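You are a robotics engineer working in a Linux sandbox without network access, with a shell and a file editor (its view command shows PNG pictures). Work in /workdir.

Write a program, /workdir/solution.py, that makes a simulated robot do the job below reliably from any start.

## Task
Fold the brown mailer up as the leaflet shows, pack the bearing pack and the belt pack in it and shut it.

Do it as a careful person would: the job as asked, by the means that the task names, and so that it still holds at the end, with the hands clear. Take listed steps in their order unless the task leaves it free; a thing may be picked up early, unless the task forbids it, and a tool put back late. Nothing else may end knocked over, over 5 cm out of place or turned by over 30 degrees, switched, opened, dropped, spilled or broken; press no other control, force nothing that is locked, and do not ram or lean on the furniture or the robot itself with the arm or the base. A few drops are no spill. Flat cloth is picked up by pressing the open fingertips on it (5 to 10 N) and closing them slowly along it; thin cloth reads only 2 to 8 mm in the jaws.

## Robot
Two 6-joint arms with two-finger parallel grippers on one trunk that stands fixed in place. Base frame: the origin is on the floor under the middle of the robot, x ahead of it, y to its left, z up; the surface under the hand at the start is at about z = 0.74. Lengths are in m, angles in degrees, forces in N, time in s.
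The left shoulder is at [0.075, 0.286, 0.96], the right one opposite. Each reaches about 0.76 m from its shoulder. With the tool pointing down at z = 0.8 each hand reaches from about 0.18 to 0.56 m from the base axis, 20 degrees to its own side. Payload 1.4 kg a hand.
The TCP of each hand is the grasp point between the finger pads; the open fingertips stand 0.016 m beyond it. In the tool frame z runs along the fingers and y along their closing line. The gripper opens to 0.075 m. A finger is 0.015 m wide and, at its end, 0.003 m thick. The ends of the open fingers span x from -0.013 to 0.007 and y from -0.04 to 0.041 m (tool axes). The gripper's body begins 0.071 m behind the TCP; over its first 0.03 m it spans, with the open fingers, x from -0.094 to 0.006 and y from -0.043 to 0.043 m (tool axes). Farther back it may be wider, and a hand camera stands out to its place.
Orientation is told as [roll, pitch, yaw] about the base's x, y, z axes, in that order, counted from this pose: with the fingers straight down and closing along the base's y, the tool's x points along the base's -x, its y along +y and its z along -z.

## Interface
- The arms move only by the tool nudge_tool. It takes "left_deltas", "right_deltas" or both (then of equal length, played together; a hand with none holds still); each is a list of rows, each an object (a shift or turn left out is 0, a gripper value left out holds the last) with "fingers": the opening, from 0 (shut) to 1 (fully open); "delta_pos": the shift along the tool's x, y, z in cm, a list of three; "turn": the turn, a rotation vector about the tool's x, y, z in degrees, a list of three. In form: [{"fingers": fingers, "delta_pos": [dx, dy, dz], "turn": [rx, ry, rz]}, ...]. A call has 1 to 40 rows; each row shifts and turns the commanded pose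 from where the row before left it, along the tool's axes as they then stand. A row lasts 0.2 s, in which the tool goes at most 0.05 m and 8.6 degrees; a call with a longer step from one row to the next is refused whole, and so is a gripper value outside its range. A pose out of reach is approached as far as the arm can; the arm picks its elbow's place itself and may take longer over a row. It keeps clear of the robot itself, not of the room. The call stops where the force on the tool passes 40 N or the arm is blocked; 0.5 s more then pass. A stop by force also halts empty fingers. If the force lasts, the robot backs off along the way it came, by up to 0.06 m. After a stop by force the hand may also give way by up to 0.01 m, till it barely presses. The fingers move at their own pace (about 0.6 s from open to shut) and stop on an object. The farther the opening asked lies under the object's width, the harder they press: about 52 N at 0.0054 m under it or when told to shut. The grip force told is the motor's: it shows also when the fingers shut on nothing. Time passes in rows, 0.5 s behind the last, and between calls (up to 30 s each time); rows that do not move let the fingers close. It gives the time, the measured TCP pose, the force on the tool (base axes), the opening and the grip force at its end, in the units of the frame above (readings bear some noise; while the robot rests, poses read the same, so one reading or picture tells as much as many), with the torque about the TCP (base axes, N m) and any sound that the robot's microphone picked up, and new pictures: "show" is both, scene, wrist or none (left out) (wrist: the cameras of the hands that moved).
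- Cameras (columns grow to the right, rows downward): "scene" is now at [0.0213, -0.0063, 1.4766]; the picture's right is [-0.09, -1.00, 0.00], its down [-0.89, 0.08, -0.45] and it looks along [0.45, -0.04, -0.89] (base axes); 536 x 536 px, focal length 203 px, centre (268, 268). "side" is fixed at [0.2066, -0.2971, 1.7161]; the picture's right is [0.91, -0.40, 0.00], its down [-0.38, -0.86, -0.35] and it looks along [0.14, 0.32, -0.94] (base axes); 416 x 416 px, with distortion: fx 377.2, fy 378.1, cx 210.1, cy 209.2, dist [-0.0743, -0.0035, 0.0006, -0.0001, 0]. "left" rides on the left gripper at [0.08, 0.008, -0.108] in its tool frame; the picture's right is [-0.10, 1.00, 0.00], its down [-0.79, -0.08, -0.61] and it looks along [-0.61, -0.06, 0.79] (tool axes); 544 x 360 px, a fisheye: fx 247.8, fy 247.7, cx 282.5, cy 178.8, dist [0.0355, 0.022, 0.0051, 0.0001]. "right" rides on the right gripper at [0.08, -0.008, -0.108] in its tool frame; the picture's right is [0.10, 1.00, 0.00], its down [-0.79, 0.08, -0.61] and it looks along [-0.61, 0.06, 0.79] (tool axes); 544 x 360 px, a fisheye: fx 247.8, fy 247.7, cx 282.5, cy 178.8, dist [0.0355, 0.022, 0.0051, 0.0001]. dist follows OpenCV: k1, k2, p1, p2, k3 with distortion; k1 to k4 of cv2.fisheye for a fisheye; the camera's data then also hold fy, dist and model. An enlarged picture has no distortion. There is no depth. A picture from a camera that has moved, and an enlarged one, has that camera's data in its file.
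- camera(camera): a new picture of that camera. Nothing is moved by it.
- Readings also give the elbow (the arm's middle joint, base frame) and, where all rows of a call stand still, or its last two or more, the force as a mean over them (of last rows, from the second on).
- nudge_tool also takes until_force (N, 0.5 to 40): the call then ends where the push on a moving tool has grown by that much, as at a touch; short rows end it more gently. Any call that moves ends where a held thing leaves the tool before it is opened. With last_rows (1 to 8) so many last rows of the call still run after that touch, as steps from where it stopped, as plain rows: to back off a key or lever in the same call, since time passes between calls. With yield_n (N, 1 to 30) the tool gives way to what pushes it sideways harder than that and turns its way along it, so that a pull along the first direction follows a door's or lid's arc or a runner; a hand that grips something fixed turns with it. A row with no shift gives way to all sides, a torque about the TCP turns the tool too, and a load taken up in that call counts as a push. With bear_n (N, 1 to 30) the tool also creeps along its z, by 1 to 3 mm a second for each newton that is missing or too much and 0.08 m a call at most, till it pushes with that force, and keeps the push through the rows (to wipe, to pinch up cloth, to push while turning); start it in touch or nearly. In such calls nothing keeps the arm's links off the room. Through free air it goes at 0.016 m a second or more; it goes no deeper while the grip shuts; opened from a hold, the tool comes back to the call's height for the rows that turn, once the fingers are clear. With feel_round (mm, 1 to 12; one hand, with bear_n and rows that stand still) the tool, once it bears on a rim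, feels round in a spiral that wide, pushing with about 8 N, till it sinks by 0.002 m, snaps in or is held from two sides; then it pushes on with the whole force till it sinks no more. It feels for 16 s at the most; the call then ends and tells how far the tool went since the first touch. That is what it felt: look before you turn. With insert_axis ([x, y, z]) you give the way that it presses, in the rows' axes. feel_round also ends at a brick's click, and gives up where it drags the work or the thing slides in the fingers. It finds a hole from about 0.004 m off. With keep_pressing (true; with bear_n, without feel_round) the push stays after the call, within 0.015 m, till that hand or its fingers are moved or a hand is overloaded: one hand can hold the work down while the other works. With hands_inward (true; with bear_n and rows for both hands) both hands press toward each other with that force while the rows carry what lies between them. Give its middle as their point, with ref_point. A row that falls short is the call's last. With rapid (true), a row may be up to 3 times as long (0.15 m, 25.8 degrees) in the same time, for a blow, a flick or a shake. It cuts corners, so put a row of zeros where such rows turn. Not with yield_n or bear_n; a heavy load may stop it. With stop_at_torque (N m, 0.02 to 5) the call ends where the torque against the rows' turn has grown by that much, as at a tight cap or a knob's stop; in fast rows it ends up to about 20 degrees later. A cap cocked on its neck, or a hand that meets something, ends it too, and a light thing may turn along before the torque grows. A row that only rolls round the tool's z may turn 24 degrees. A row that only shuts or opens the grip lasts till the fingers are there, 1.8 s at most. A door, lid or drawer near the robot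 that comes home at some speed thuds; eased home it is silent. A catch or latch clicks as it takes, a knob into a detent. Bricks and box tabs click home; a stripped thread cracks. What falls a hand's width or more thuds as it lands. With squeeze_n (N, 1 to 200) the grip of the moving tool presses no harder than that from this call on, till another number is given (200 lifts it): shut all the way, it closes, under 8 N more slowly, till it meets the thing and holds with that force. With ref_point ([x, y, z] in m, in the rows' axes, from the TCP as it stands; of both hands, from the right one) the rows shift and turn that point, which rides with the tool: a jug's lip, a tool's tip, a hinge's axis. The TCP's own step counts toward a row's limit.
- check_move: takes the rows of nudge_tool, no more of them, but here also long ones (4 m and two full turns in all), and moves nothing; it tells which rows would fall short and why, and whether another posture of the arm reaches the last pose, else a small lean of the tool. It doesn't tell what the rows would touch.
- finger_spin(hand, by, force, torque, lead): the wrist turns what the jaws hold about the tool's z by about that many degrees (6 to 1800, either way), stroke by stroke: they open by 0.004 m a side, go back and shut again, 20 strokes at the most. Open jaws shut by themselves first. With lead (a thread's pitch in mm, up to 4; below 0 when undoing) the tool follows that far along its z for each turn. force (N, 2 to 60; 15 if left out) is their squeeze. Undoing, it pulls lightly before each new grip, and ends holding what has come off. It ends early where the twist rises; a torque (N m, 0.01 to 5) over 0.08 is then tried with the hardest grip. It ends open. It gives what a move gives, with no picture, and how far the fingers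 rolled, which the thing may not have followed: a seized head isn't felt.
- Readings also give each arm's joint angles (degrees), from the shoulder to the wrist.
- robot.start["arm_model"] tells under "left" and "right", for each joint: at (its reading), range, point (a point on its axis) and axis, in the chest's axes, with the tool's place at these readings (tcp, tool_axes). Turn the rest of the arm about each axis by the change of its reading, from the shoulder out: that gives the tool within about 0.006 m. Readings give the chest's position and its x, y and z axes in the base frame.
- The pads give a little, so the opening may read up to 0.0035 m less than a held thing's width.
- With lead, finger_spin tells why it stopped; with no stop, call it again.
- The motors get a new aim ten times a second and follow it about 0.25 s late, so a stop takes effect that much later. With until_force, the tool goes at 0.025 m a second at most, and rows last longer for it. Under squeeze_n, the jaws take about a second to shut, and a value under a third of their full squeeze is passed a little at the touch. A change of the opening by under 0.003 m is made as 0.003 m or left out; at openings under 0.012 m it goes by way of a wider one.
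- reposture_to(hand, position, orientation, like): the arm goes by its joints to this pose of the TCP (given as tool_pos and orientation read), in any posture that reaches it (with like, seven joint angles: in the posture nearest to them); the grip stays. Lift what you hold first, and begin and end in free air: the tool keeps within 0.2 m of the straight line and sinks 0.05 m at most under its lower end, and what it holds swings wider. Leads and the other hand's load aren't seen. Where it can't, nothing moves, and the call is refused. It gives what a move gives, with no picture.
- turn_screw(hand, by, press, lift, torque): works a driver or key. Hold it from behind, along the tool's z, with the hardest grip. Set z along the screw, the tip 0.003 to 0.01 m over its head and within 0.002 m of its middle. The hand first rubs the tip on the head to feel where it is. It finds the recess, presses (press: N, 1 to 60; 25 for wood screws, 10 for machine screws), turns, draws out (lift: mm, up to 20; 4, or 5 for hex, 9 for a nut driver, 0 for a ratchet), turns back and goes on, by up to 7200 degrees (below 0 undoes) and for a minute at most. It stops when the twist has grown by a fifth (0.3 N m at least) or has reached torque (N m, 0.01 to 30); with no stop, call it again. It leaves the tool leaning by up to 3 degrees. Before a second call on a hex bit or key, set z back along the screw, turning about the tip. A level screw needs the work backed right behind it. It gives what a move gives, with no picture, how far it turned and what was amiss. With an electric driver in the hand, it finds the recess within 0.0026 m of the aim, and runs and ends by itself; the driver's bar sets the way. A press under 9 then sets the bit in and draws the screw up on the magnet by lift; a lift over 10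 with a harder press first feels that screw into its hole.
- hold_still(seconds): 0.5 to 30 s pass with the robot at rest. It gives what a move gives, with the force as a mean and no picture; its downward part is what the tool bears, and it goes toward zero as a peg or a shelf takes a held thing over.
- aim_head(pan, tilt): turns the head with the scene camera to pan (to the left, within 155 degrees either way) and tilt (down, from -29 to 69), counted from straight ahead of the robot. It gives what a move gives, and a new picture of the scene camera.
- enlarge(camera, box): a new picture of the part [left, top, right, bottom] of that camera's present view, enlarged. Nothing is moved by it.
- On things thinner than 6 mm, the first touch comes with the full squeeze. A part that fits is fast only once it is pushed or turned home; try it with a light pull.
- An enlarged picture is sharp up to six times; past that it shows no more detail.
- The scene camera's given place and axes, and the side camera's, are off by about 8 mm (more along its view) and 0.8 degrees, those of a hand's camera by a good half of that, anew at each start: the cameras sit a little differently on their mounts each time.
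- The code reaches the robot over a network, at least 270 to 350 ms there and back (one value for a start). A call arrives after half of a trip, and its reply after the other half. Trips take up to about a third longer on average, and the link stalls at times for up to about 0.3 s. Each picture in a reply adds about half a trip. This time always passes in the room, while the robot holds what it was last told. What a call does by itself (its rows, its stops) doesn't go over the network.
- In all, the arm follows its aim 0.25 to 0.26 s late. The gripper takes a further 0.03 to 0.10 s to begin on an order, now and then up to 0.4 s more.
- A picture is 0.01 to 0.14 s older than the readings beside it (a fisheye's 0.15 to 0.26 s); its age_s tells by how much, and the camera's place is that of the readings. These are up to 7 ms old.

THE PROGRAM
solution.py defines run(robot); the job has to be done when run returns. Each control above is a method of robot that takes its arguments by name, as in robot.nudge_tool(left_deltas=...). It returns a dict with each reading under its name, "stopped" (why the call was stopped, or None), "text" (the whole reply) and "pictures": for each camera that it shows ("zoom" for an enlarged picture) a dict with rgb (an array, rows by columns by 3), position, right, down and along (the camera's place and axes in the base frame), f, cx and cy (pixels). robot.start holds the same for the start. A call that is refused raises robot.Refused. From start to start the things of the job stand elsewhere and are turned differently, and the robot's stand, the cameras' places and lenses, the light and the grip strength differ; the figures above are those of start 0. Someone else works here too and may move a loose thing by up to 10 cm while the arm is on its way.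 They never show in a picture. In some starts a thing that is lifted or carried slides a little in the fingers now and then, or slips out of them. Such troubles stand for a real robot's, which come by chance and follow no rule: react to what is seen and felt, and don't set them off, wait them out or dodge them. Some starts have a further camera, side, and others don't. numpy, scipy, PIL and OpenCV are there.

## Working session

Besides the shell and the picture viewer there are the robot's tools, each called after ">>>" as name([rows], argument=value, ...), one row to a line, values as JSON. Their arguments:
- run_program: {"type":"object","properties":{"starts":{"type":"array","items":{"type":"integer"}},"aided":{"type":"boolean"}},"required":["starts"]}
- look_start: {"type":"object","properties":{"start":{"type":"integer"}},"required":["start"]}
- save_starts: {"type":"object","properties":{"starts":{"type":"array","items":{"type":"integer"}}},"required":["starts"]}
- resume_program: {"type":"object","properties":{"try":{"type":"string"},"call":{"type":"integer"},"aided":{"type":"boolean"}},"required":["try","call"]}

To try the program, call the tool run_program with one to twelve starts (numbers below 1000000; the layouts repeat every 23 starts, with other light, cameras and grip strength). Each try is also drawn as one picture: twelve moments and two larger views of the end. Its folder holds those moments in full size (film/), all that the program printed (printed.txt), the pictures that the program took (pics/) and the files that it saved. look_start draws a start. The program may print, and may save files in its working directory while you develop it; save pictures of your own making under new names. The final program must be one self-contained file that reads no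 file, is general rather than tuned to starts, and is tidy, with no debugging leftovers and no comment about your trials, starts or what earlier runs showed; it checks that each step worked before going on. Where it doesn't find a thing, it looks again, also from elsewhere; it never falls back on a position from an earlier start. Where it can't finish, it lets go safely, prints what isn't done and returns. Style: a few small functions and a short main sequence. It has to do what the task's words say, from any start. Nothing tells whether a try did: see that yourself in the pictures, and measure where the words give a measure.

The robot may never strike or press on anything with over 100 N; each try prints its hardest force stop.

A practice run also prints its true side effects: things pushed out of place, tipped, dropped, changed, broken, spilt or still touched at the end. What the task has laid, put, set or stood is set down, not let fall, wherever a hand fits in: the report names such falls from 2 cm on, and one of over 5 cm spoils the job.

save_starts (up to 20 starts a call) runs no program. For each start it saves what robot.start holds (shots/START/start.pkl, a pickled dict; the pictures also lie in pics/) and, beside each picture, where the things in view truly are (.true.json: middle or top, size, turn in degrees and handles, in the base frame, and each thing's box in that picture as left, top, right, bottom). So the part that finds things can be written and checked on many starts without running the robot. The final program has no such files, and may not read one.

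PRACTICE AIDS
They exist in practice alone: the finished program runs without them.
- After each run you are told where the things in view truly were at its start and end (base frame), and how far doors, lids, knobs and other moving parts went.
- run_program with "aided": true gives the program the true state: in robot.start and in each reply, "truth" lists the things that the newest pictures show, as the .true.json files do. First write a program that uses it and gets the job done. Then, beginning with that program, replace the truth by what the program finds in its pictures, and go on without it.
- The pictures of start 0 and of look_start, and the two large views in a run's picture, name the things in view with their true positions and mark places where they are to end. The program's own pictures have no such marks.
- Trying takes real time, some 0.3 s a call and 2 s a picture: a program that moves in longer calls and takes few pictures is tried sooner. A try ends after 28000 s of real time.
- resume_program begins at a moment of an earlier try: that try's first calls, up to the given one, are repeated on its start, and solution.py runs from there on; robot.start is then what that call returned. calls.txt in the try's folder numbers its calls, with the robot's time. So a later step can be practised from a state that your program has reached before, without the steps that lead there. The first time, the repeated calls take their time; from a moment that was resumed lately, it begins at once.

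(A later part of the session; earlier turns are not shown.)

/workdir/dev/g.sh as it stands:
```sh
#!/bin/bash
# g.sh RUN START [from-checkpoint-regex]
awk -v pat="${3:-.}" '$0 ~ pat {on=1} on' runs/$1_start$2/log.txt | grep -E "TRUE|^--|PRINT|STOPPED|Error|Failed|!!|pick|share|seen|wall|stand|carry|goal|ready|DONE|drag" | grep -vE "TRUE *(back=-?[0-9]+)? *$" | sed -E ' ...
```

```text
truly, parts that move: brown mailer right outer wall turns from 90 (shut) to 0 (open) degrees: -0 at the start, -0 to -0 on the way, 0 at the end; brown mailer right wall top turns from 90 (shut) to 0 (open) degrees: 0 at the start, -0.1 to 0 on the way, -0.1 at the end; brown mailer right inner wall turns from 90 (shut) to 0 (open) degrees: 0 at the start, 0 to 0 on the way, 0 at the end; brown mailer right front ear turns from 90 (shut) to 0 (open) degrees: -0 at the start, -0 to -0 on the way, 0 at the end; brown mailer right back ear turns from 90 (shut) to 0 (open) degrees: 0 at the start, 0 to 0.1 on the way, 0.1 at the end; brown mailer front wall turns from 90 (shut) to 0 (open) degrees: 0 at the start, 0 to 0.1 on the way, 0 at the end; brown mailer back wall turns from 90 (shut) to 0 (open) degrees: -0 at the start, -0 to -0 on the way, 0 at the end; brown mailer right lid wing turns from 90 (shut) to 0 (open) degrees: 0 at the start, 0 to 0.1 on the way, 0.1 at the end

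start 89: the program ran to its end; ended at 1122 s after 413 calls; force stops 0; side effects: none; picture: runs/094_start89/film.png
truly, at the start (base frame, m): brown mailer middle [0.434, 0.018, 0.741], turned 148.0 degrees; bearing pack middle [0.382, 0.278, 0.748], turned 38.0 degrees; brown mailer inside top [0.432, 0.015, 0.743], turned 148.0 degrees; belt pack middle [0.385, -0.311, 0.748], turned -22.0 degrees; brown mailer tuck flap middle [0.309, -0.184, 0.741], turned to -0.0 degrees (shut 90.0, open 0.0); brown mailer lid middle [0.349, -0.119, 0.741], turned to -0.0 degrees (shut 90.0, open 0.0); brown mailer left lid wing middle [0.432, -0.171, 0.741], turned to 0.0 degrees (shut 90.0, open 0.0); brown mailer back wall middle [0.391, -0.051, 0.741], turned to -0.0 degrees (shut 90.0, open 0.0); brown mailer right lid wing middle [0.265, -0.068, 0.741], turned to 0.0 degrees (shut 90.0, open 0.0); brown mailer left back ear middle [0.484, -0.107, 0.741], turned to 0.0 degrees (shut 90.0, open 0.0); brown mailer right wall top middle [0.306, 0.097, 0.741], turned to 0.0 degrees (shut 90.0, open 0.0); brown mailer right inner wall middle [0.279, 0.113, 0.741], turned to 0.0 degrees (shut 90.0, open 0.0); brown mailer right outer wall middle [0.334, 0.08, 0.741], turned to -0.0 degrees (shut 90.0, open 0.0); brown mailer right front ear middle [0.384, 0.143, 0.741], turned to -0.0 degrees (shut 90.0, open 0.0); brown mailer right back ear middle [0.3, 0.007, 0.741], turned to 0.0 degrees (shut 90.0, open 0.0); brown mailer left outer wall middle [0.534, -0.044, 0.741], turned to -0.0 degrees (shut 90.0, open 0.0)
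truly, at the end (base frame, m): brown mailer middle [0.389, 0.042, 0.741], turned -90.0 degrees; bearing pack middle [0.391, 0.076, 0.751], turned 0.0 degrees; brown mailer inside top [0.393, 0.042, 0.743], turned -90.0 degrees; belt pack middle [0.393, 0.015, 0.751], turned 0.0 degrees; silicone sock middle [0.273, 0.498, 0.75], turned -90.0 degrees; brown mailer left wall top middle [0.388, 0.127, 0.8], turned to 83.1 degrees (shut 90.0, open 0.0); brown mailer left front ear middle [0.358, 0.127, 0.769], turned to 89.5 degrees (shut 90.0, open 0.0); brown mailer left outer wall middle [0.388, 0.131, 0.771], turned to 89.6 degrees (shut 90.0, open 0.0); brown mailer left inner wall middle [0.388, 0.124, 0.772], turned to 96.2 degrees (shut 90.0, open 0.0); brown mailer left lid wing middle [0.389, 0.114, 0.777], turned to 103.3 degrees (shut 90.0, open 0.0); brown mailer left back ear middle [0.417, 0.127, 0.769], turned to 89.5 degrees (shut 90.0, open 0.0); brown mailer right wall top middle [0.389, -0.043, 0.8], turned to 81.0 degrees (shut 90.0, open 0.0); brown mailer front wall middle [0.336, 0.042, 0.77], turned to 89.2 degrees (shut 90.0, open 0.0); brown mailer tuck flap middle [0.339, 0.042, 0.769], turned to 88.0 degrees (shut 90.0, open 0.0); brown mailer right front ear middle [0.359, -0.043, 0.769], turned to 89.5 degrees (shut 90.0, open 0.0); brown mailer lid middle [0.389, 0.042, 0.797], turned to 91.5 degrees (shut 90.0, open 0.0)
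truly, parts that move: brown mailer tuck flap turns from 90 (shut) to 0 (open) degrees: -0 at the start, -0.8 to 104.4 on the way, 88 at the end; brown mailer lid turns from 90 (shut) to 0 (open) degrees: -0 at the start, -17.2 to 91.5 on the way, 91.5 at the end; brown mailer left lid wing turns from 90 (shut) to 0 (open) degrees: 0 at the start, 0 to 172 on the way, 103.3 at the end; brown mailer back wall turns from 90 (shut) to 0 (open) degrees: -0 at the start, -0 to 152 on the way, 91.1 at the end; brown mailer right lid wing turns from 90 (shut) to 0 (open) degrees: 0 at the start, -0.1 to 172 on the way, 103.3 at the end; brown mailer left back ear turns from 90 (shut) to 0 (open) degrees: 0 at the start, -37.4 to 152.6 on the way, 89.5 at the end; brown mailer right wall top turns from 90 (shut) to 0 (open) degrees: 0 at the start, -0.2 to 98.4 on the way, 81 at the end; brown mailer right inner wall turns from 90 (shut) to 0 (open) degrees: 0 at the start, 0 to 111.4 on the way, 98.2 at the end
```

```bash
cd /workdir; for s in 80 82 83; do echo "== $s"; W=150 dev/g.sh 094 $s | grep -v "^ goal\|TRUE" | uniq | head -24; done; echo == 72;  awk '/-- crease the lid/{c++} c==2' runs/094_start72/log.txt | head -12 | cut -c1-130; echo == 81;  awk '/-- crease the lid/{c++} c==2' runs/094_start81/log.txt | head -12 | cut -c1-130; for s in 70 74 76 84 89 75 91; do grep -A10 "^-- crease" runs/094_start$s/log.txt | grep -E "^--|seen" | tail -n +2 | tr '\n' ' '; echo; done
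```

```text
== 80
 ready [ 292.5 -320.2 742. ] -47 edge 283 inward -44 end -378 {'belt pack': (array([ 137., -555.]), 17), 'bearing pack': (array([ 402., -113.]), 153)}
 wall draw nearer
 pick belt pack 1 0 [ 202.9 -523.3]
 pick bearing pack 1 33 [ 401.9 -112.2]
PRINT make room: the bearing pack is not where it was
 seen [ 292.6 -320.2 742. ] -47.0 
 pick belt pack 1 18 [ 286.1 -640.8]
 pick bearing pack 1 33 [ 401.9 -112.2]
PRINT make room: the bearing pack is not where it was
 seen [ 292.6 -320.2 742. ] -47.0 
 pick bearing pack 1 33 [ 401.9 -112.2]
PRINT make room: the bearing pack is not where it was
 seen [ 292.6 -320.2 742. ] -47.0 
 pick bearing pack 1 33 [ 401.9 -112.2]
PRINT make room: the bearing pack is not where it was
 seen [ 292.6 -320.2 742. ] -47.0 
STOPPED Traceback (most recent call last):
 raise Failed('it did not work in four attempts')
<run_path>.Failed: it did not work in four attempts
== 82
 ready [ 378.4 -376.8 742.1] -59 edge 337 inward -45 end -374 {'belt pack': (array([ 144., -558.]), 103), 'bearing pack': (array([557., -78.]), 164)} 
 pick belt pack 1 33 [ 141.5 -552. ]
 !! 37 stopped in row 6 (right hand): the held thing left the tool; the commanded pose is now the measured one row 6 (right hand): the held thing left
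PRINT make room: the belt pack is not in the hand
 seen [ 378.3 -376.9 742.1] -59.0 
 pick belt pack 1 33 [ 233. -661.5]
 pick bearing pack 1 33 [555.9 -78.8]
PRINT make room: the bearing pack is not where it was
 seen [ 378.3 -376.9 742.1] -59.0 
 pick bearing pack 1 33 [555.7 -78.9]
PRINT make room: the bearing pack is not where it was
 seen [ 378.3 -376.9 742.1] -59.0 
 pick bearing pack 1 33 [555.9 -79. ]
PRINT make room: the bearing pack is not where it was
 seen [ 378.3 -376.9 742.1] -59.0 
STOPPED Traceback (most recent call last):
 raise Failed('it did not work in four attempts')
<run_path>.Failed: it did not work in four attempts
== 83
 ready [ 412.7 -290.7 741.5] -91 edge 293 inward -45 end -374 {'belt pack': (array([ 224., -596.]), 163), 'bearing pack': (array([508., -89.]), 157)} 
 pick bearing pack 1 18 [507.5 -89.4]
PRINT make room: the bearing pack is not where it was
 seen [ 412.6 -290.7 741.5] -91.4 
 pick bearing pack 1 18 [507.6 -89.4]
PRINT make room: the bearing pack is not where it was
 seen [ 412.6 -290.7 741.5] -91.4 
 pick bearing pack 1 18 [507.6 -89.4]
PRINT make room: the bearing pack is not where it was
 seen [ 412.6 -290.7 741.5] -91.4 
 pick bearing pack 1 18 [507.6 -89.4]
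PRINT make room: the bearing pack is not where it was
 seen [ 412.6 -290.7 741.5] -91.4 
STOPPED Traceback (most recent call last):
 raise Failed('it did not work in four attempts')
<run_path>.Failed: it did not work in four attempts
== 72
-- crease the lid crease_lid 1 4
== checkpoint pre2_83 call 83 t 169
84 176s l aim [-0. 88. 45.] err [ 2.2  1.2 -3.6] F [-1. -8.  2.] o 0.0 
  !! 85 stopped in row 10 (left hand): the arm was blocked (hand on something outside); the commanded pose is now the measured one
PRINT crease the lid: a move was cut short: stopped in row 10 (left hand): the arm was blocked (hand on something outside); the co
86 182s l aim [-66.  32. 116.] err [-0.1 -4.8 -5.6] F [ 1.  7. -1.] o 0.0 
  [89] TRUE [0.36, -0.046, 0.742] -37.0 tilt 0 back=0
  seen [364.5 -39.1 742.6] -35.9 lid=-0
== 81
-- crease the lid crease_lid 1 5
== checkpoint pre2_75 call 75 t 161
76 168s l aim [-0. 88. 45.] err [ 0.5 -1.7 -0.6] F [-2. -8.  2.] o 0.0 
  !! 77 stopped in row 10 (left hand): the arm was blocked (hand on something outside); the commanded pose is now the measured one
PRINT crease the lid: a move was cut short: stopped in row 10 (left hand): the arm was blocked (hand on something outside); the co
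78 174s l aim [-67.  30. 115.] err [ 0.8 -4.9 -7.7] F [ 1.  7. -1.] o 0.0 
  [81] TRUE [0.355, -0.039, 0.742] -35.0 tilt 0 back=0
  seen [357.3 -37.7 743.4] -34.5 lid=-2
-- -- crease the lid crease_lid 1 8   seen [357.  -36.3 743.2] -37.0 lid=6 
-- -- crease the lid crease_lid 1 17   seen [365.4 -33.5 745.6] -45.8 lid=8 
-- -- crease the lid crease_lid -1 12   seen [365.9   0.7 743.2] 45.0 lid=7 
-- -- crease the lid crease_lid 1 7   seen [358.2 -49.  744.7] -35.8 lid=-0 -- crease the lid crease_lid 1 7   seen [357.8 -48.3 744.7] -36.1 lid=-0 -- crease the lid crease_lid 1 7   seen [357.3 -47.5 744.7] -36.1 lid=-0 -- crease the lid crease_lid 1 7   seen [357.4 -47.8 744.7] -36.1 lid=6 
-- -- crease the lid crease_lid 1 15   seen [346.2  22.4 745.9] -44.5 lid=8 
-- -- crease the lid crease_lid 1 7   seen [359.5 -32.5 745.5] -37.4 lid=-0 -- crease the lid crease_lid 1 8   seen [357.9 -31.2 745.5] -37.4 lid=-0 -- crease the lid crease_lid 1 8   seen [357.1 -30.3 745.5] -37.5 lid=-0 -- crease the lid crease_lid 1 8   seen [356.5 -29.7 745.5] -37.5 lid=-0 
-- -- crease the lid crease_lid 1 6   seen [ 373.3 -123.9  743. ] 303.3 lid=-0 -- crease the lid crease_lid 1 6   seen [ 373.1 -123.2  743. ] 303.4 lid=-0 -- crease the lid crease_lid 1 6   seen [ 373. -124.  743.] 303.2 lid=-0 -- crease the lid crease_lid 1 6   seen [ 373.1 -125.4  743. ] 303.0 lid=-0 
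```

```bash
cd /workdir; wc -l src/*.py
```

```text
  183 src/10_base.py
  164 src/20_arm.py
  277 src/30_vision.py
  238 src/40_cell.py
  134 src/45_table.py
  110 src/47_plan.py
   69 src/50_setup.py
  113 src/60_fold.py
  154 src/62_sides.py
  131 src/65_lid.py
  204 src/70_packs.py
   73 src/80_jobs.py
 1850 total
```

```bash
cd /workdir; cat src/10_base.py src/20_arm.py src/60_fold.py
```

```text
"""Folds the brown mailer as its leaflet shows, packs the two packs and shuts the lid.

Lengths are in mm, angles in degrees, forces in N.  The box frame has its origin on the table under the
middle of the box's floor, X to the box's right, Y toward its lid and Z up.  A side is +1 (right) or -1 (left).
"""
import copy
import re
from collections import namedtuple
from contextlib import suppress

import cv2
import numpy as np
from scipy.ndimage import map_coordinates
from scipy.optimize import least_squares
from scipy.spatial.transform import Rotation

X, Y, Z = np.eye(3)
RIGHT, LEFT = 1, -1
SIDES = (RIGHT, LEFT)


class Failed(Exception):
    """A step that could not be done."""


def vec(*values):
    return np.array(values, float)


def unit(v):
    return v / np.maximum(np.linalg.norm(v, axis=-1, keepdims=True), 1e-9)


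def dot(a, b):
    return (a * b).sum(-1)


def spin(rotation_vector):
    return cv2.Rodrigues(np.radians(np.asarray(rotation_vector, float)))[0]


def spin_of(matrix):
    return Rotation.from_matrix(matrix).as_rotvec(degrees=True)


def sin(angle):
    return np.sin(np.radians(angle))


def cos(angle):
    return np.cos(np.radians(angle))


def bearing(x, y):
    return np.degrees(np.arctan2(y, x))


def wrap(angle):
    return (angle + 180) % 360 - 180


# ---------------------------------------------------------------- the mailer

CARD = 3.0
Panel = namedtuple('Panel', 'parent hinge axis outline')


def blank_panels():
    """The die line.  A panel is named by its kind, and by its side too if it comes in a pair."""
    def whole(half):
        return np.array(half + [(-x, y) for x, y in half[::-1]], float)

    def strip(x0, y0, x1, y1):
        return [(x0, -y0), (x1, -y1), (x1, y1), (x0, y0)]

    ear = [(85, 54.5), (129.5, 55), (133.4, 58.5), (133, 90.6), (110, 106.5), (85, 107.5)]
    wing = [(77, 113), (82, 113), (89, 116), (103, 126), (115.5, 140), (125.8, 156), (125.7, 188.5), (77, 205.7)]
    inner = [(153.1, 49.5), (208, 46.5), (208, 37), (210.6, 35.5), (210.6, 18.5), (208, 17)]
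    panels = {
        'floor': Panel(None, 52.5 * Y, -X, whole([(88.2, -52.5), (88.2, 52.5)])),
        'front': Panel('floor', -52.5 * Y, -X, whole([(85, -52.5), (85, -110), (10.5, -110), (7.5, -102.5), (1, -99.5)])),
        'back': Panel('floor', 52.5 * Y, X, whole([(85, 52.5), (85, 110.5)])),
        'lid': Panel('back', 110.5 * Y, X, whole([(77, 110.5), (77, 212.2)])),
        'tuck': Panel('lid', 212.2 * Y, X, whole([(72.5, 212.2), (72.5, 243), (70, 253), (62, 262), (52, 264.5)]))}
    for side in SIDES:
        for kind, parent, hinge, outline in (
                ('front ear', 'front', 85, [(x, -y) for x, y in ear]),
                ('back ear', 'back', 85, ear),
                ('wing', 'lid', 77, wing),
                ('outer', 'floor', 88.2, strip(88.2, 53.5, 146.3, 53.5)),
                ('rim', ('outer', side), 146.3, strip(146.3, 49.5, 153.1, 49.5)),
                ('inner', ('rim', side), 153.1, inner + [(x, -y) for x, y in inner[::-1]])):
            panels[kind, side] = Panel(parent, side * hinge * X, -side * Y, np.array(outline) * (side, 1.0))
    return panels


def border(outline, spacing=4):
    """Points along an outline and the outward normal at each."""
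    turning = np.sign(cv2.contourArea(outline.astype('float32'), True))
    points, normals = [], []
    for a, b in zip(outline, np.roll(outline, -1, 0)):
        count = int(np.linalg.norm(b - a) / spacing)
        points += [[*(a + (b - a) * (i + 0.5) / count), 0] for i in range(count)]
        normals += [turning * unit(vec(b[1] - a[1], a[0] - b[0], 0))] * count
    return np.array(points), np.array(normals)


def stencil(outline):
    mask = np.zeros((1200, 1200), 'uint8')
    return cv2.fillPoly(mask, [np.round(outline * 2 + 600).astype('int32')], 1).astype(bool)


def within(name, points):
    """Which points of the die line's plane lie on a panel."""
    u, v = np.clip(points[:, :2] * 2 + 600.5, 0, 1199).astype(int).T
    return STENCILS[name][v, u]


PANELS = blank_panels()
CREASES = list(PANELS)[1:]              # the floor's fold is how far the mailer has rocked onto its back wall
BORDERS = {name: border(panel.outline) for name, panel in PANELS.items()}
STENCILS = {name: stencil(panel.outline) for name, panel in PANELS.items()}
IS_CUT = np.concatenate([~np.any([within(other, points + 0.9 * normals) for other in PANELS if other != name], 0)
                         for name, (points, normals) in BORDERS.items()])
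LATCHED = {'front': 90, 'back': 90, 'front ear': 90, 'back ear': 90, 'outer': 90, 'rim': 81, 'inner': 99}
RESTING = {'wing': 103, 'tuck': 55}     # where the lid's flaps stay once they are folded
MIDDLE = vec(0, 45, 0)                  # the flat blank's centre of mass


class Box:
    """Where the mailer lies, the direction of its Y, and how far each crease is folded."""

    def __init__(self, origin, heading, folds=None):
        self.origin, self.heading, self.folds = np.array(origin, float), heading, dict(folds or {})
        self.axes = spin((heading - 90) * Z)

    def point(self, local):
        return self.origin + np.asarray(local) @ self.axes.T

    def local(self, point):
        return (np.asarray(point) - self.origin) @ self.axes

    def changed(self, shift=(0, 0, 0), folds=None):
        """A copy, shifted by x, y and a turn, with some folds replaced."""
        return Box(self.origin + (*shift[:2], 0), self.heading + shift[2], {**self.folds, **(folds or {})})

    def is_settled(self, name):
        """Whether a crease's angle is known for good: it is held by a side wall's tabs, or is that of a folded flap of the lid."""
        kind, sides = (name, SIDES) if isinstance(name, str) else (name[0], name[1:])
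        if kind in RESTING:
            return self.folds.get(name) == RESTING[kind]
        return kind in LATCHED and any(self.folds.get(('inner', side)) == LATCHED['inner'] for side in sides)

    def frames(self):
        """For each panel, the map from the die line to its mid-plane in the base frame."""
        frames = {None: (self.axes, self.origin + CARD / 2 * Z)}
        for name, panel in PANELS.items():
            axes, origin = frames[panel.parent]
            fold = spin(panel.axis * self.folds.get(name, 0))
            frames[name] = axes @ fold, origin + axes @ (panel.hinge - fold @ panel.hinge)
        del frames[None]
        return frames

    def edges(self):
        """Points on all panels' borders, their outward normals and their panels' normals."""
        parts = [(BORDERS[name][0] @ axes.T + origin, BORDERS[name][1] @ axes.T, np.tile(axes[:, 2], (len(BORDERS[name][0]), 1)))
                 for name, (axes, origin) in self.frames().items()]
        return [np.vstack(part) for part in zip(*parts)]

    def middle(self):
        """About where the centre of mass lies, in the box frame."""
        return MIDDLE * (1 + 2 * cos(self.folds.get('back', 0))) / 3

    def first_hit(self, eye, points):
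        """At what share of the way from the eye to each point the card is met (inf for never)."""
        nearest = np.full(len(points), np.inf)
        for name, (axes, origin) in self.frames().items():
            start, rays = (eye - origin) @ axes, (points - eye) @ axes
            share = -start[2] / (rays[:, 2] + 1e-9)
            nearest = np.where(within(name, start + rays * share[:, None]) & (share > 0), np.minimum(nearest, share), nearest)
        return nearest


# ---------------------------------------------------------------- the arms

LIMITS = vec([-148, 173], [-88, 118], [2, 175], [-88, 88], [2, 178], [-118, 118])
UPPER_ARM, FOREARM, FOREARM_BEND, WRIST, HAND, HAND_OFFSET, TIP = 264, 252.3, 13.76, 74, 182.3, 44, 16
MOTOR_GIVE = np.degrees(0.001 / vec(60, 60, 50, 10, 10, 10))    # degrees per N mm; this shows in the readings
WRIST_GIVE = vec(0, 0, 0, 0.0012, 0.0012, 0.0012)               # degrees per N mm; this does not
FRICTION_LAG = vec(0.28, 0.3, 0.28, 0.7, 0.75, 0.75)            # by which an unloaded joint trails its command
LOAD_FRICTION = 0.12
WEIGHTS = vec(0, 26, 20, 9.8, 9.8, 9.8)                         # what each joint carries, reckoned at the hand
BACKLASH = 0.1
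TRUNK_CORNER = vec(140, 440, 855)
POINTING_DOWN = np.diag([-1.0, 1.0, -1.0])
NO_FORCE = np.zeros(3)
Way = namedtuple('Way', 'tip tool force grip', defaults=(NO_FORCE, None))


def tool(sail=0, back=0, out=0):
    """The right hand's axes in the box frame.  The fingers' slanted edge (the sail) first points along Y;
    the hand then leans back toward -Y and out toward X, and the whole is turned about Z by `sail`."""
    return spin(sail * Z) @ spin(out * Y) @ spin(back * X) @ spin(90 * Z) @ POINTING_DOWN


class Arm:
    """Kinematics of one arm, with its errors of build, and the pose that it was last told."""

    def __init__(self, side):
        self.side, self.name = side, 'right' if side == RIGHT else 'left'
        self.shoulder = vec(60, -300 * side, 960)
        self.errors = np.zeros((6, 3))      # six joint zeros, base shift and turn, camera shift and turn
        self.friction, self.going, self.turning_point = FRICTION_LAG.copy(), np.zeros(6), np.zeros(6)
        self.as_read = self.joints = self.opening = self.command = self.aim = None

    def forward(self, q):
        """The fingertips' nominal place, the tool's axes, and the joints' torques for a force at a point.  Takes arrays too."""
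        swing, lift, elbow, bend, yaw, roll = np.moveaxis(q, -1, 0)[..., None]
        out, across = cos(swing) * X + self.side * sin(swing) * Y, cos(swing) * Y - self.side * sin(swing) * X
        upper_arm, forearm, along, ahead = (sin(angle) * out + cos(angle) * Z for angle in (
            lift, lift + elbow - FOREARM_BEND, lift + elbow + bend, lift + elbow + bend + 90))
        joints = np.cumsum([self.shoulder + 0 * out, 20 * out, UPPER_ARM * upper_arm, FOREARM * forearm, WRIST * along, 0 * out], 0)
        yaw, roll = self.side * (yaw - 90), self.side * roll
        unrolled, tool_z = cos(yaw) * across + sin(yaw) * along, cos(yaw) * along - sin(yaw) * across
        tool_x, tool_y = cos(roll) * ahead + sin(roll) * unrolled, cos(roll) * unrolled - sin(roll) * ahead
        joint_axes = np.array([self.side * Z + 0 * out, across, across, across, self.side * ahead, self.side * tool_z])
        return (joints[-1] + HAND * tool_z + HAND_OFFSET * tool_x, np.stack([tool_x, tool_y, tool_z], -1),
                lambda force, point: np.moveaxis(dot(np.cross(joint_axes, point - joints), force), 0, -1))

    def inverse(self, tip, axes):
        """The joint angles for a pose, or for an array of poses."""
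        tool_x, tool_y, tool_z = np.moveaxis(axes, -1, 0)
        wrist = tip - HAND * tool_z - HAND_OFFSET * tool_x - self.shoulder
        out = unit(wrist * (1, 1, 0))
        pitch = bearing(tool_z[..., 2], dot(tool_z, out)) % 360
        yaw = np.degrees(np.arcsin(np.clip(dot(tool_z, np.cross(Z, out)), -1, 1)))
        unrolled = cos(pitch)[..., None] * out - sin(pitch)[..., None] * Z
        roll = bearing(dot(unrolled, tool_x), -dot(unrolled, tool_y))
        r, z = dot(wrist, out) - 20 - WRIST * sin(pitch), wrist[..., 2] - WRIST * cos(pitch)
        elbow = np.degrees(np.arccos(np.clip((r * r + z * z - UPPER_ARM ** 2 - FOREARM ** 2) / (2 * UPPER_ARM * FOREARM), -1, 1)))
        lift = bearing(z, r) - bearing(UPPER_ARM + FOREARM * cos(elbow), FOREARM * sin(elbow))
        elbow += FOREARM_BEND
        return np.stack([self.side * bearing(out[..., 0], out[..., 1]), lift, elbow, pitch - lift - elbow,
                         90 - self.side * yaw, self.side * roll], -1)

    def torques(self, q, force=NO_FORCE):
        """The joints' torques from the arm's weight, and for a push of the fingertips."""
        tip, axes, torques = self.forward(q)
        return WEIGHTS * torques(-Z, tip - axes @ vec(35, 0, 140)), torques(force, tip)

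    def give(self, q, force):
        """By how much the soft joints give under a push of the fingertips."""
        return (MOTOR_GIVE + WRIST_GIVE) * self.torques(q, force)[1]

    def sag(self, q):
        return WRIST_GIVE * self.torques(q)[0]

    def lag(self, q, force=NO_FORCE):
        weight, push = self.torques(q, force)
        return self.friction + LOAD_FRICTION * MOTOR_GIVE * abs(weight - push)

    def pose(self, q=None, errors=None):
        """Where the fingertips and the tool truly are at these joint readings."""
        q, errors = self.joints if q is None else q, self.errors if errors is None else errors
        tip, axes, _ = self.forward(q + errors[:2].ravel() + self.sag(q))
        tilt = spin(errors[3])
        return self.shoulder + errors[2] + tilt @ (tip - self.shoulder), tilt @ axes

    def solve(self, way):
        tilt = spin(-self.errors[3])
        q = self.inverse(self.shoulder + tilt @ (way.tip - self.shoulder - self.errors[2]), tilt @ way.tool)
        return q - self.errors[:2].ravel() - self.sag(q)

    def outline(self, way, q):
        """Outermost points of the hand, its camera and the wrist."""
        width = 37 + (self.opening if way.grip is None else way.grip) / 2
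        points = [way.tip + way.tool @ vec(*point) for point in (
            (0, 0, 0), (-81, width, -86), (-81, -width, -86), (6, width, -86), (6, -width, -86), (100, 0, -128), (-HAND_OFFSET, 0, -HAND))]
        pitch = q[..., 1:4].sum(-1, keepdims=True)
        return np.array(points + [points[-1] - WRIST * (sin(pitch) * unit((points[-1] - self.shoulder) * (1, 1, 0)) + cos(pitch) * Z)])

    def from_trunk(self, tip, axes, grip):
        """How far the hand keeps from the trunk, as the robot reckons it."""
        width = 12 + (self.opening if grip is None else grip) / 2
        balls = vec([101, 0, -146, 24], [-86, width, -79, 41], [-86, -width, -79, 41], [-20, 17, -69, 73], [-20, -17, -69, 73],
                    [-47, 0, -137, 58], [-HAND_OFFSET, 0, -HAND, 52])
        beyond = abs(tip[..., None] + axes @ balls[:, :3].T) - TRUNK_CORNER[:, None]
        return np.min(np.linalg.norm(np.maximum(beyond, 0), axis=-2) - balls[:, 3], -1)

    def margin(self, way):
        """What the arm has to spare at a pose: degrees to a joint's limit, or steps of 3 mm to its full stretch or the trunk."""
        q = self.inverse(way.tip, way.tool)
        told = self.forward(q + self.give(q, way.force)) if np.any(way.force) else way
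        stretch = (UPPER_ARM + FOREARM) * (cos(6) - cos((q[..., 2] - FOREARM_BEND) / 2))
        return np.min([np.minimum(q - LIMITS[:, 0], LIMITS[:, 1] - q).min(-1), stretch / 3, self.from_trunk(*told[:2], way.grip) / 3], 0)

    def read(self, reading):
        axes = Rotation.from_euler('xyz', reading[self.name + '_orientation'], degrees=True).as_matrix() @ POINTING_DOWN
        self.as_read = 1000 * vec(*reading[self.name + '_tool_pos']) + TIP * axes[:, 2], axes
        self.joints = self.inverse(*self.as_read) - BACKLASH * self.going
        self.opening = 1000 * reading[self.name + '_opening']

    def steps(self, ways, pace):
        """The poses, one for each row, on straight lines through the ways."""
        steps, last = [], self.aim
        for way in ways:
            turn, swing = spin_of(last.tool.T @ way.tool), abs(self.inverse(*way[:2]) - self.inverse(*last[:2]))[:5].max()
            count = int(np.ceil(max(max(np.linalg.norm(way.tip - last.tip), 4.5 * swing) / pace, np.linalg.norm(turn) / 7,
                                    np.linalg.norm(way.force - last.force) / 4, 1)))
            steps += [Way(last.tip + (way.tip - last.tip) * share, last.tool @ spin(turn * share),
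                          last.force + (way.force - last.force) * share, way.grip)
                      for share in np.arange(1, count + 1) / count]
            last = way
        return steps

    def glide(self, way):
        """The poses, one for each row, on a straight line in joint space."""
        start, end = self.solve(self.aim), self.solve(way)
        poses = [self.pose(start + (end - start) * share) for share in np.linspace(0, 1, 9)]
        count = 1 + int(8 * max(max(np.linalg.norm(b[0] - a[0]) / 44, np.linalg.norm(spin_of(a[1].T @ b[1])) / 7.8)
                                for a, b in zip(poses, poses[1:])))
        return [Way(*self.pose(start + (end - start) * i / count), grip=way.grip) for i in range(1, count)] + [way]

    def rows(self, steps):
        """Rows for the steps, each with the state after it.  The command leads each joint by its friction
        and by what the soft joint gives under the step's force."""
        rows, (point, axes), going, turning_point = [], self.command, self.going, self.turning_point
        for step in steps:
            q = self.solve(step)
            moving = (abs(q - turning_point) > 0.3) | ((q - turning_point) * going > 0)
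            going, turning_point = np.where(moving, np.sign(q - turning_point), going), np.where(moving, q, turning_point)
            told = q + going * self.lag(q, step.force) + self.give(q, step.force)
            tip, new_axes, _ = self.forward(np.clip(told, LIMITS[:, 0] + 1, LIMITS[:, 1] - 1))
            shift, turn = (tip - TIP * new_axes[:, 2] - point) @ axes, spin_of(axes.T @ new_axes)
            share = 1 / max(1, np.linalg.norm(shift) / 49, np.linalg.norm(turn) / 8.5)
            point, axes = point + axes @ shift * share, axes @ spin(turn * share)
            row = {'delta_pos': list(shift * share / 10), 'turn': list(turn * share)}
            rows.append((row if step.grip is None else {**row, 'fingers': step.grip / 75}, ((point, axes), step, going, turning_point)))
        return rows

    def learn_lag(self, travel):
        """After a move through free air, notes how far the joints that moved have stayed behind."""
        point, axes = self.command
        behind = self.inverse(point + TIP * axes[:, 2], axes) - self.joints
        self.friction += 0.3 * np.clip(behind * self.going - self.lag(self.joints), -0.5, 0.5) * (travel * self.going > 1.5)


# ---------------------------------------------------------------- folding

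HOLD = 15


def swung(hinge, outward, radius, angle, offset=0):
    """A point of a panel that lay along `outward` from its hinge and has risen by the angle, `offset` off its inner face."""
    return hinge + radius * (cos(angle) * outward + sin(angle) * Z) + offset * (cos(angle) * Z - sin(angle) * outward)


def with_pad(point, axes, outward, force=NO_FORCE, grip=OPEN):
    """The way that puts the pad of the open hand's outer finger at a point."""
    return Way(point - grip / 2 * axes[:, 1] * np.sign(axes[:, 1] @ outward), axes, force, grip)


def lift_edge(hand, hinge, outward, radius, axes, top):
    """Catches a flat panel's edge on a finger pad and leads it up along its arc.  The pad keeps pressing toward the hinge."""
    def on_edge(angle, push, lift):
        return with_pad(swung(hinge, outward, radius, angle), axes, outward, swung(0, outward, -push, angle, lift), 40)

    hand.press(with_pad(hinge + (radius + 9) * outward, axes, outward, grip=40).tip, axes, 3, 40)
    hand.move(*[on_edge(0, push, lift) for push, lift in ((1.5, -3), (3, -3), (4.5, -3), (5, -2), (5, -1), (5, 0))],
              *[on_edge(angle, 5, min(0.9, angle / 14)) for angle in np.r_[1:14:2, 15:top + 1:3]],
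              on_edge(0.8 * top, 0, 0), on_edge(0.6 * top, 0, 0), on_edge(0.5 * top, -1, 0))


def crease_lid(hand, holder):
    """Bends the lid up a little by the tuck flap's edge, so that a finger fits under it."""
    holder.press(vec(0, 88, 5), tool(90, 28, -26), HOLD, SHUT)
    lift_edge(hand, vec(10, 110.5, 1.5), Y, 154, tool(90, 18, 8), 42)
    hand.leave(45)
    holder.leave()


def under_tuck(angle, out=0):
    return with_pad(swung(vec(50 + out, 52.5, 1.5), Y, 186, angle), spin(max(angle - 20, 0) / 2 * X) @ tool(0, 20, 65), X)


def raise_back_wall(hand, holder):
    holder.press(vec(0, 10, 5), tool(90, 35), HOLD, 60)
    hand.fly(under_tuck(12, 70))
    hand.move(under_tuck(2.5, 50), under_tuck(2.5))
    hand.move(*[under_tuck(angle) for angle in (*range(8, 87, 6), *range(80, 31, -6))], under_tuck(32, 70))
    hand.park()
    holder.leave()


BEFORE_FRONT_WALL = [Way(vec(20, -124, height), tool(90, 35, -22), grip=SHUT) for height in (90, 14)]


def behind_front_wall(angle, force=0, radius=44):
    return Way(swung(vec(20, -52.5, 1.5), -Y, radius, angle, np.interp(angle, (20, 60), (-8, -4))),
               tool(90, 35, np.interp(angle, (25, 90), (-42, -34))), swung(0, -Y, 0, angle, force), SHUT)


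def lift_front_wall(hand, holder):
    """Rocks the blank onto its half raised back wall, gets a finger under the front wall and bends it up."""
    def straddling(rock, force):
        return Way(vec(25, 52.5, 3) + spin(rock * X) @ vec(0, -12, 7), spin((10 + rock) * X) @ tool(90, 25), -force * Z, OPEN)

    hand.fly(*BEFORE_FRONT_WALL)
    holder.press(*straddling(0, 0)[:2], 2, OPEN)
    holder.move(straddling(-22, 2))
    hand.move(behind_front_wall(22, 0, 39), behind_front_wall(26, 2, 39), pace=15)
    holder.move(straddling(0, 4), straddling(5, 8), straddling(5, HOLD))
    hand.move(*[behind_front_wall(angle, 3.8, 39) for angle in range(28, 79, 5)],
              *[behind_front_wall(angle) for angle in (65, 55, 45, 35, 25)], *BEFORE_FRONT_WALL[::-1])
    hand.park()
    holder.leave()


def fold_front_wall(hand, holder):
    start, over = np.clip(hand.fold('front') - 10, 25, 70), 162
    holder.press(vec(-14, 30, 5), tool(90, 35), HOLD, SHUT)
    hand.fly(*BEFORE_FRONT_WALL)
    hand.move(behind_front_wall(start),
              *[behind_front_wall(angle, np.interp(angle, (start, start + 20, 135, over), (0, 3, 4.5, 11))) for angle in np.linspace(start, over, 22)])
    hand.move(*[behind_front_wall(angle) for angle in np.linspace(over, 70, 7)])
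    hand.leave()
    holder.leave(110)


def behind_lid(angle, out=0, force=0):
    """The shut fingers behind the lid, sliding down onto the back wall as that comes over."""
    reach, gap = np.interp(angle, (80, 120, 131), (172, 100, 38)), np.interp(angle, (30, 100), (16, 5))
    crease = swung(vec(55 + out, 52.5, 1.5), Y, min(reach, 58), angle)
    return Way(swung(crease, Y, max(reach - 58, 0), angle + 18 * (reach > 58), -gap),
               tool(0, np.interp(angle, (10, 60, 120), (30, 15, 5)), np.interp(angle, (130, 150), (45, 22))),
               swung(0, Y, -min(force / 3, 0.4 + force / 5) * (angle > 80), angle, force), SHUT)


def behind_back_wall(angle, out=0):
    return Way(swung(vec(55 + out, 52.5, 1.5 + out / 3), Y, 42, angle, -6),
               tool(0, np.interp(angle, (100, 140), (-9, 5)) + out / 6, np.interp(angle, (130, 150), (45, 22))), grip=SHUT)


def fold_back_wall(hand, holder):
    """The fingers weave on their way down the lid, so that their friction does not buckle it."""
    def pushing_at(angle, out=0):
        return behind_lid(angle, out, np.interp(angle, (20, 50, 80, 120, 132, 158), (0, 0.9, 1, 2.2, 4, 20)))

    holder.press(vec(165, 0, 5), tool(90, 38), HOLD, 60)
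    hand.fly(behind_lid(10, 110))
    hand.move(*map(pushing_at, range(10, 81, 7)))
    hand.move(*[pushing_at(angle, (12, -4)[i % 2]) for i, angle in enumerate((87, 94, 101, 108, 114, 120, 123, 126, 129))], pace=10)
    hand.move(*map(pushing_at, range(132, 145, 3)))
    with suppress(Failed):      # the wall may block the arm at the very end
        hand.move(*map(pushing_at, (147, 151, 155, 159, 159, 159)))
    hand.move(*[behind_back_wall(angle) for angle in np.linspace(158, 55, 14)], behind_back_wall(55, 110))
    hand.park()
    holder.leave()
```

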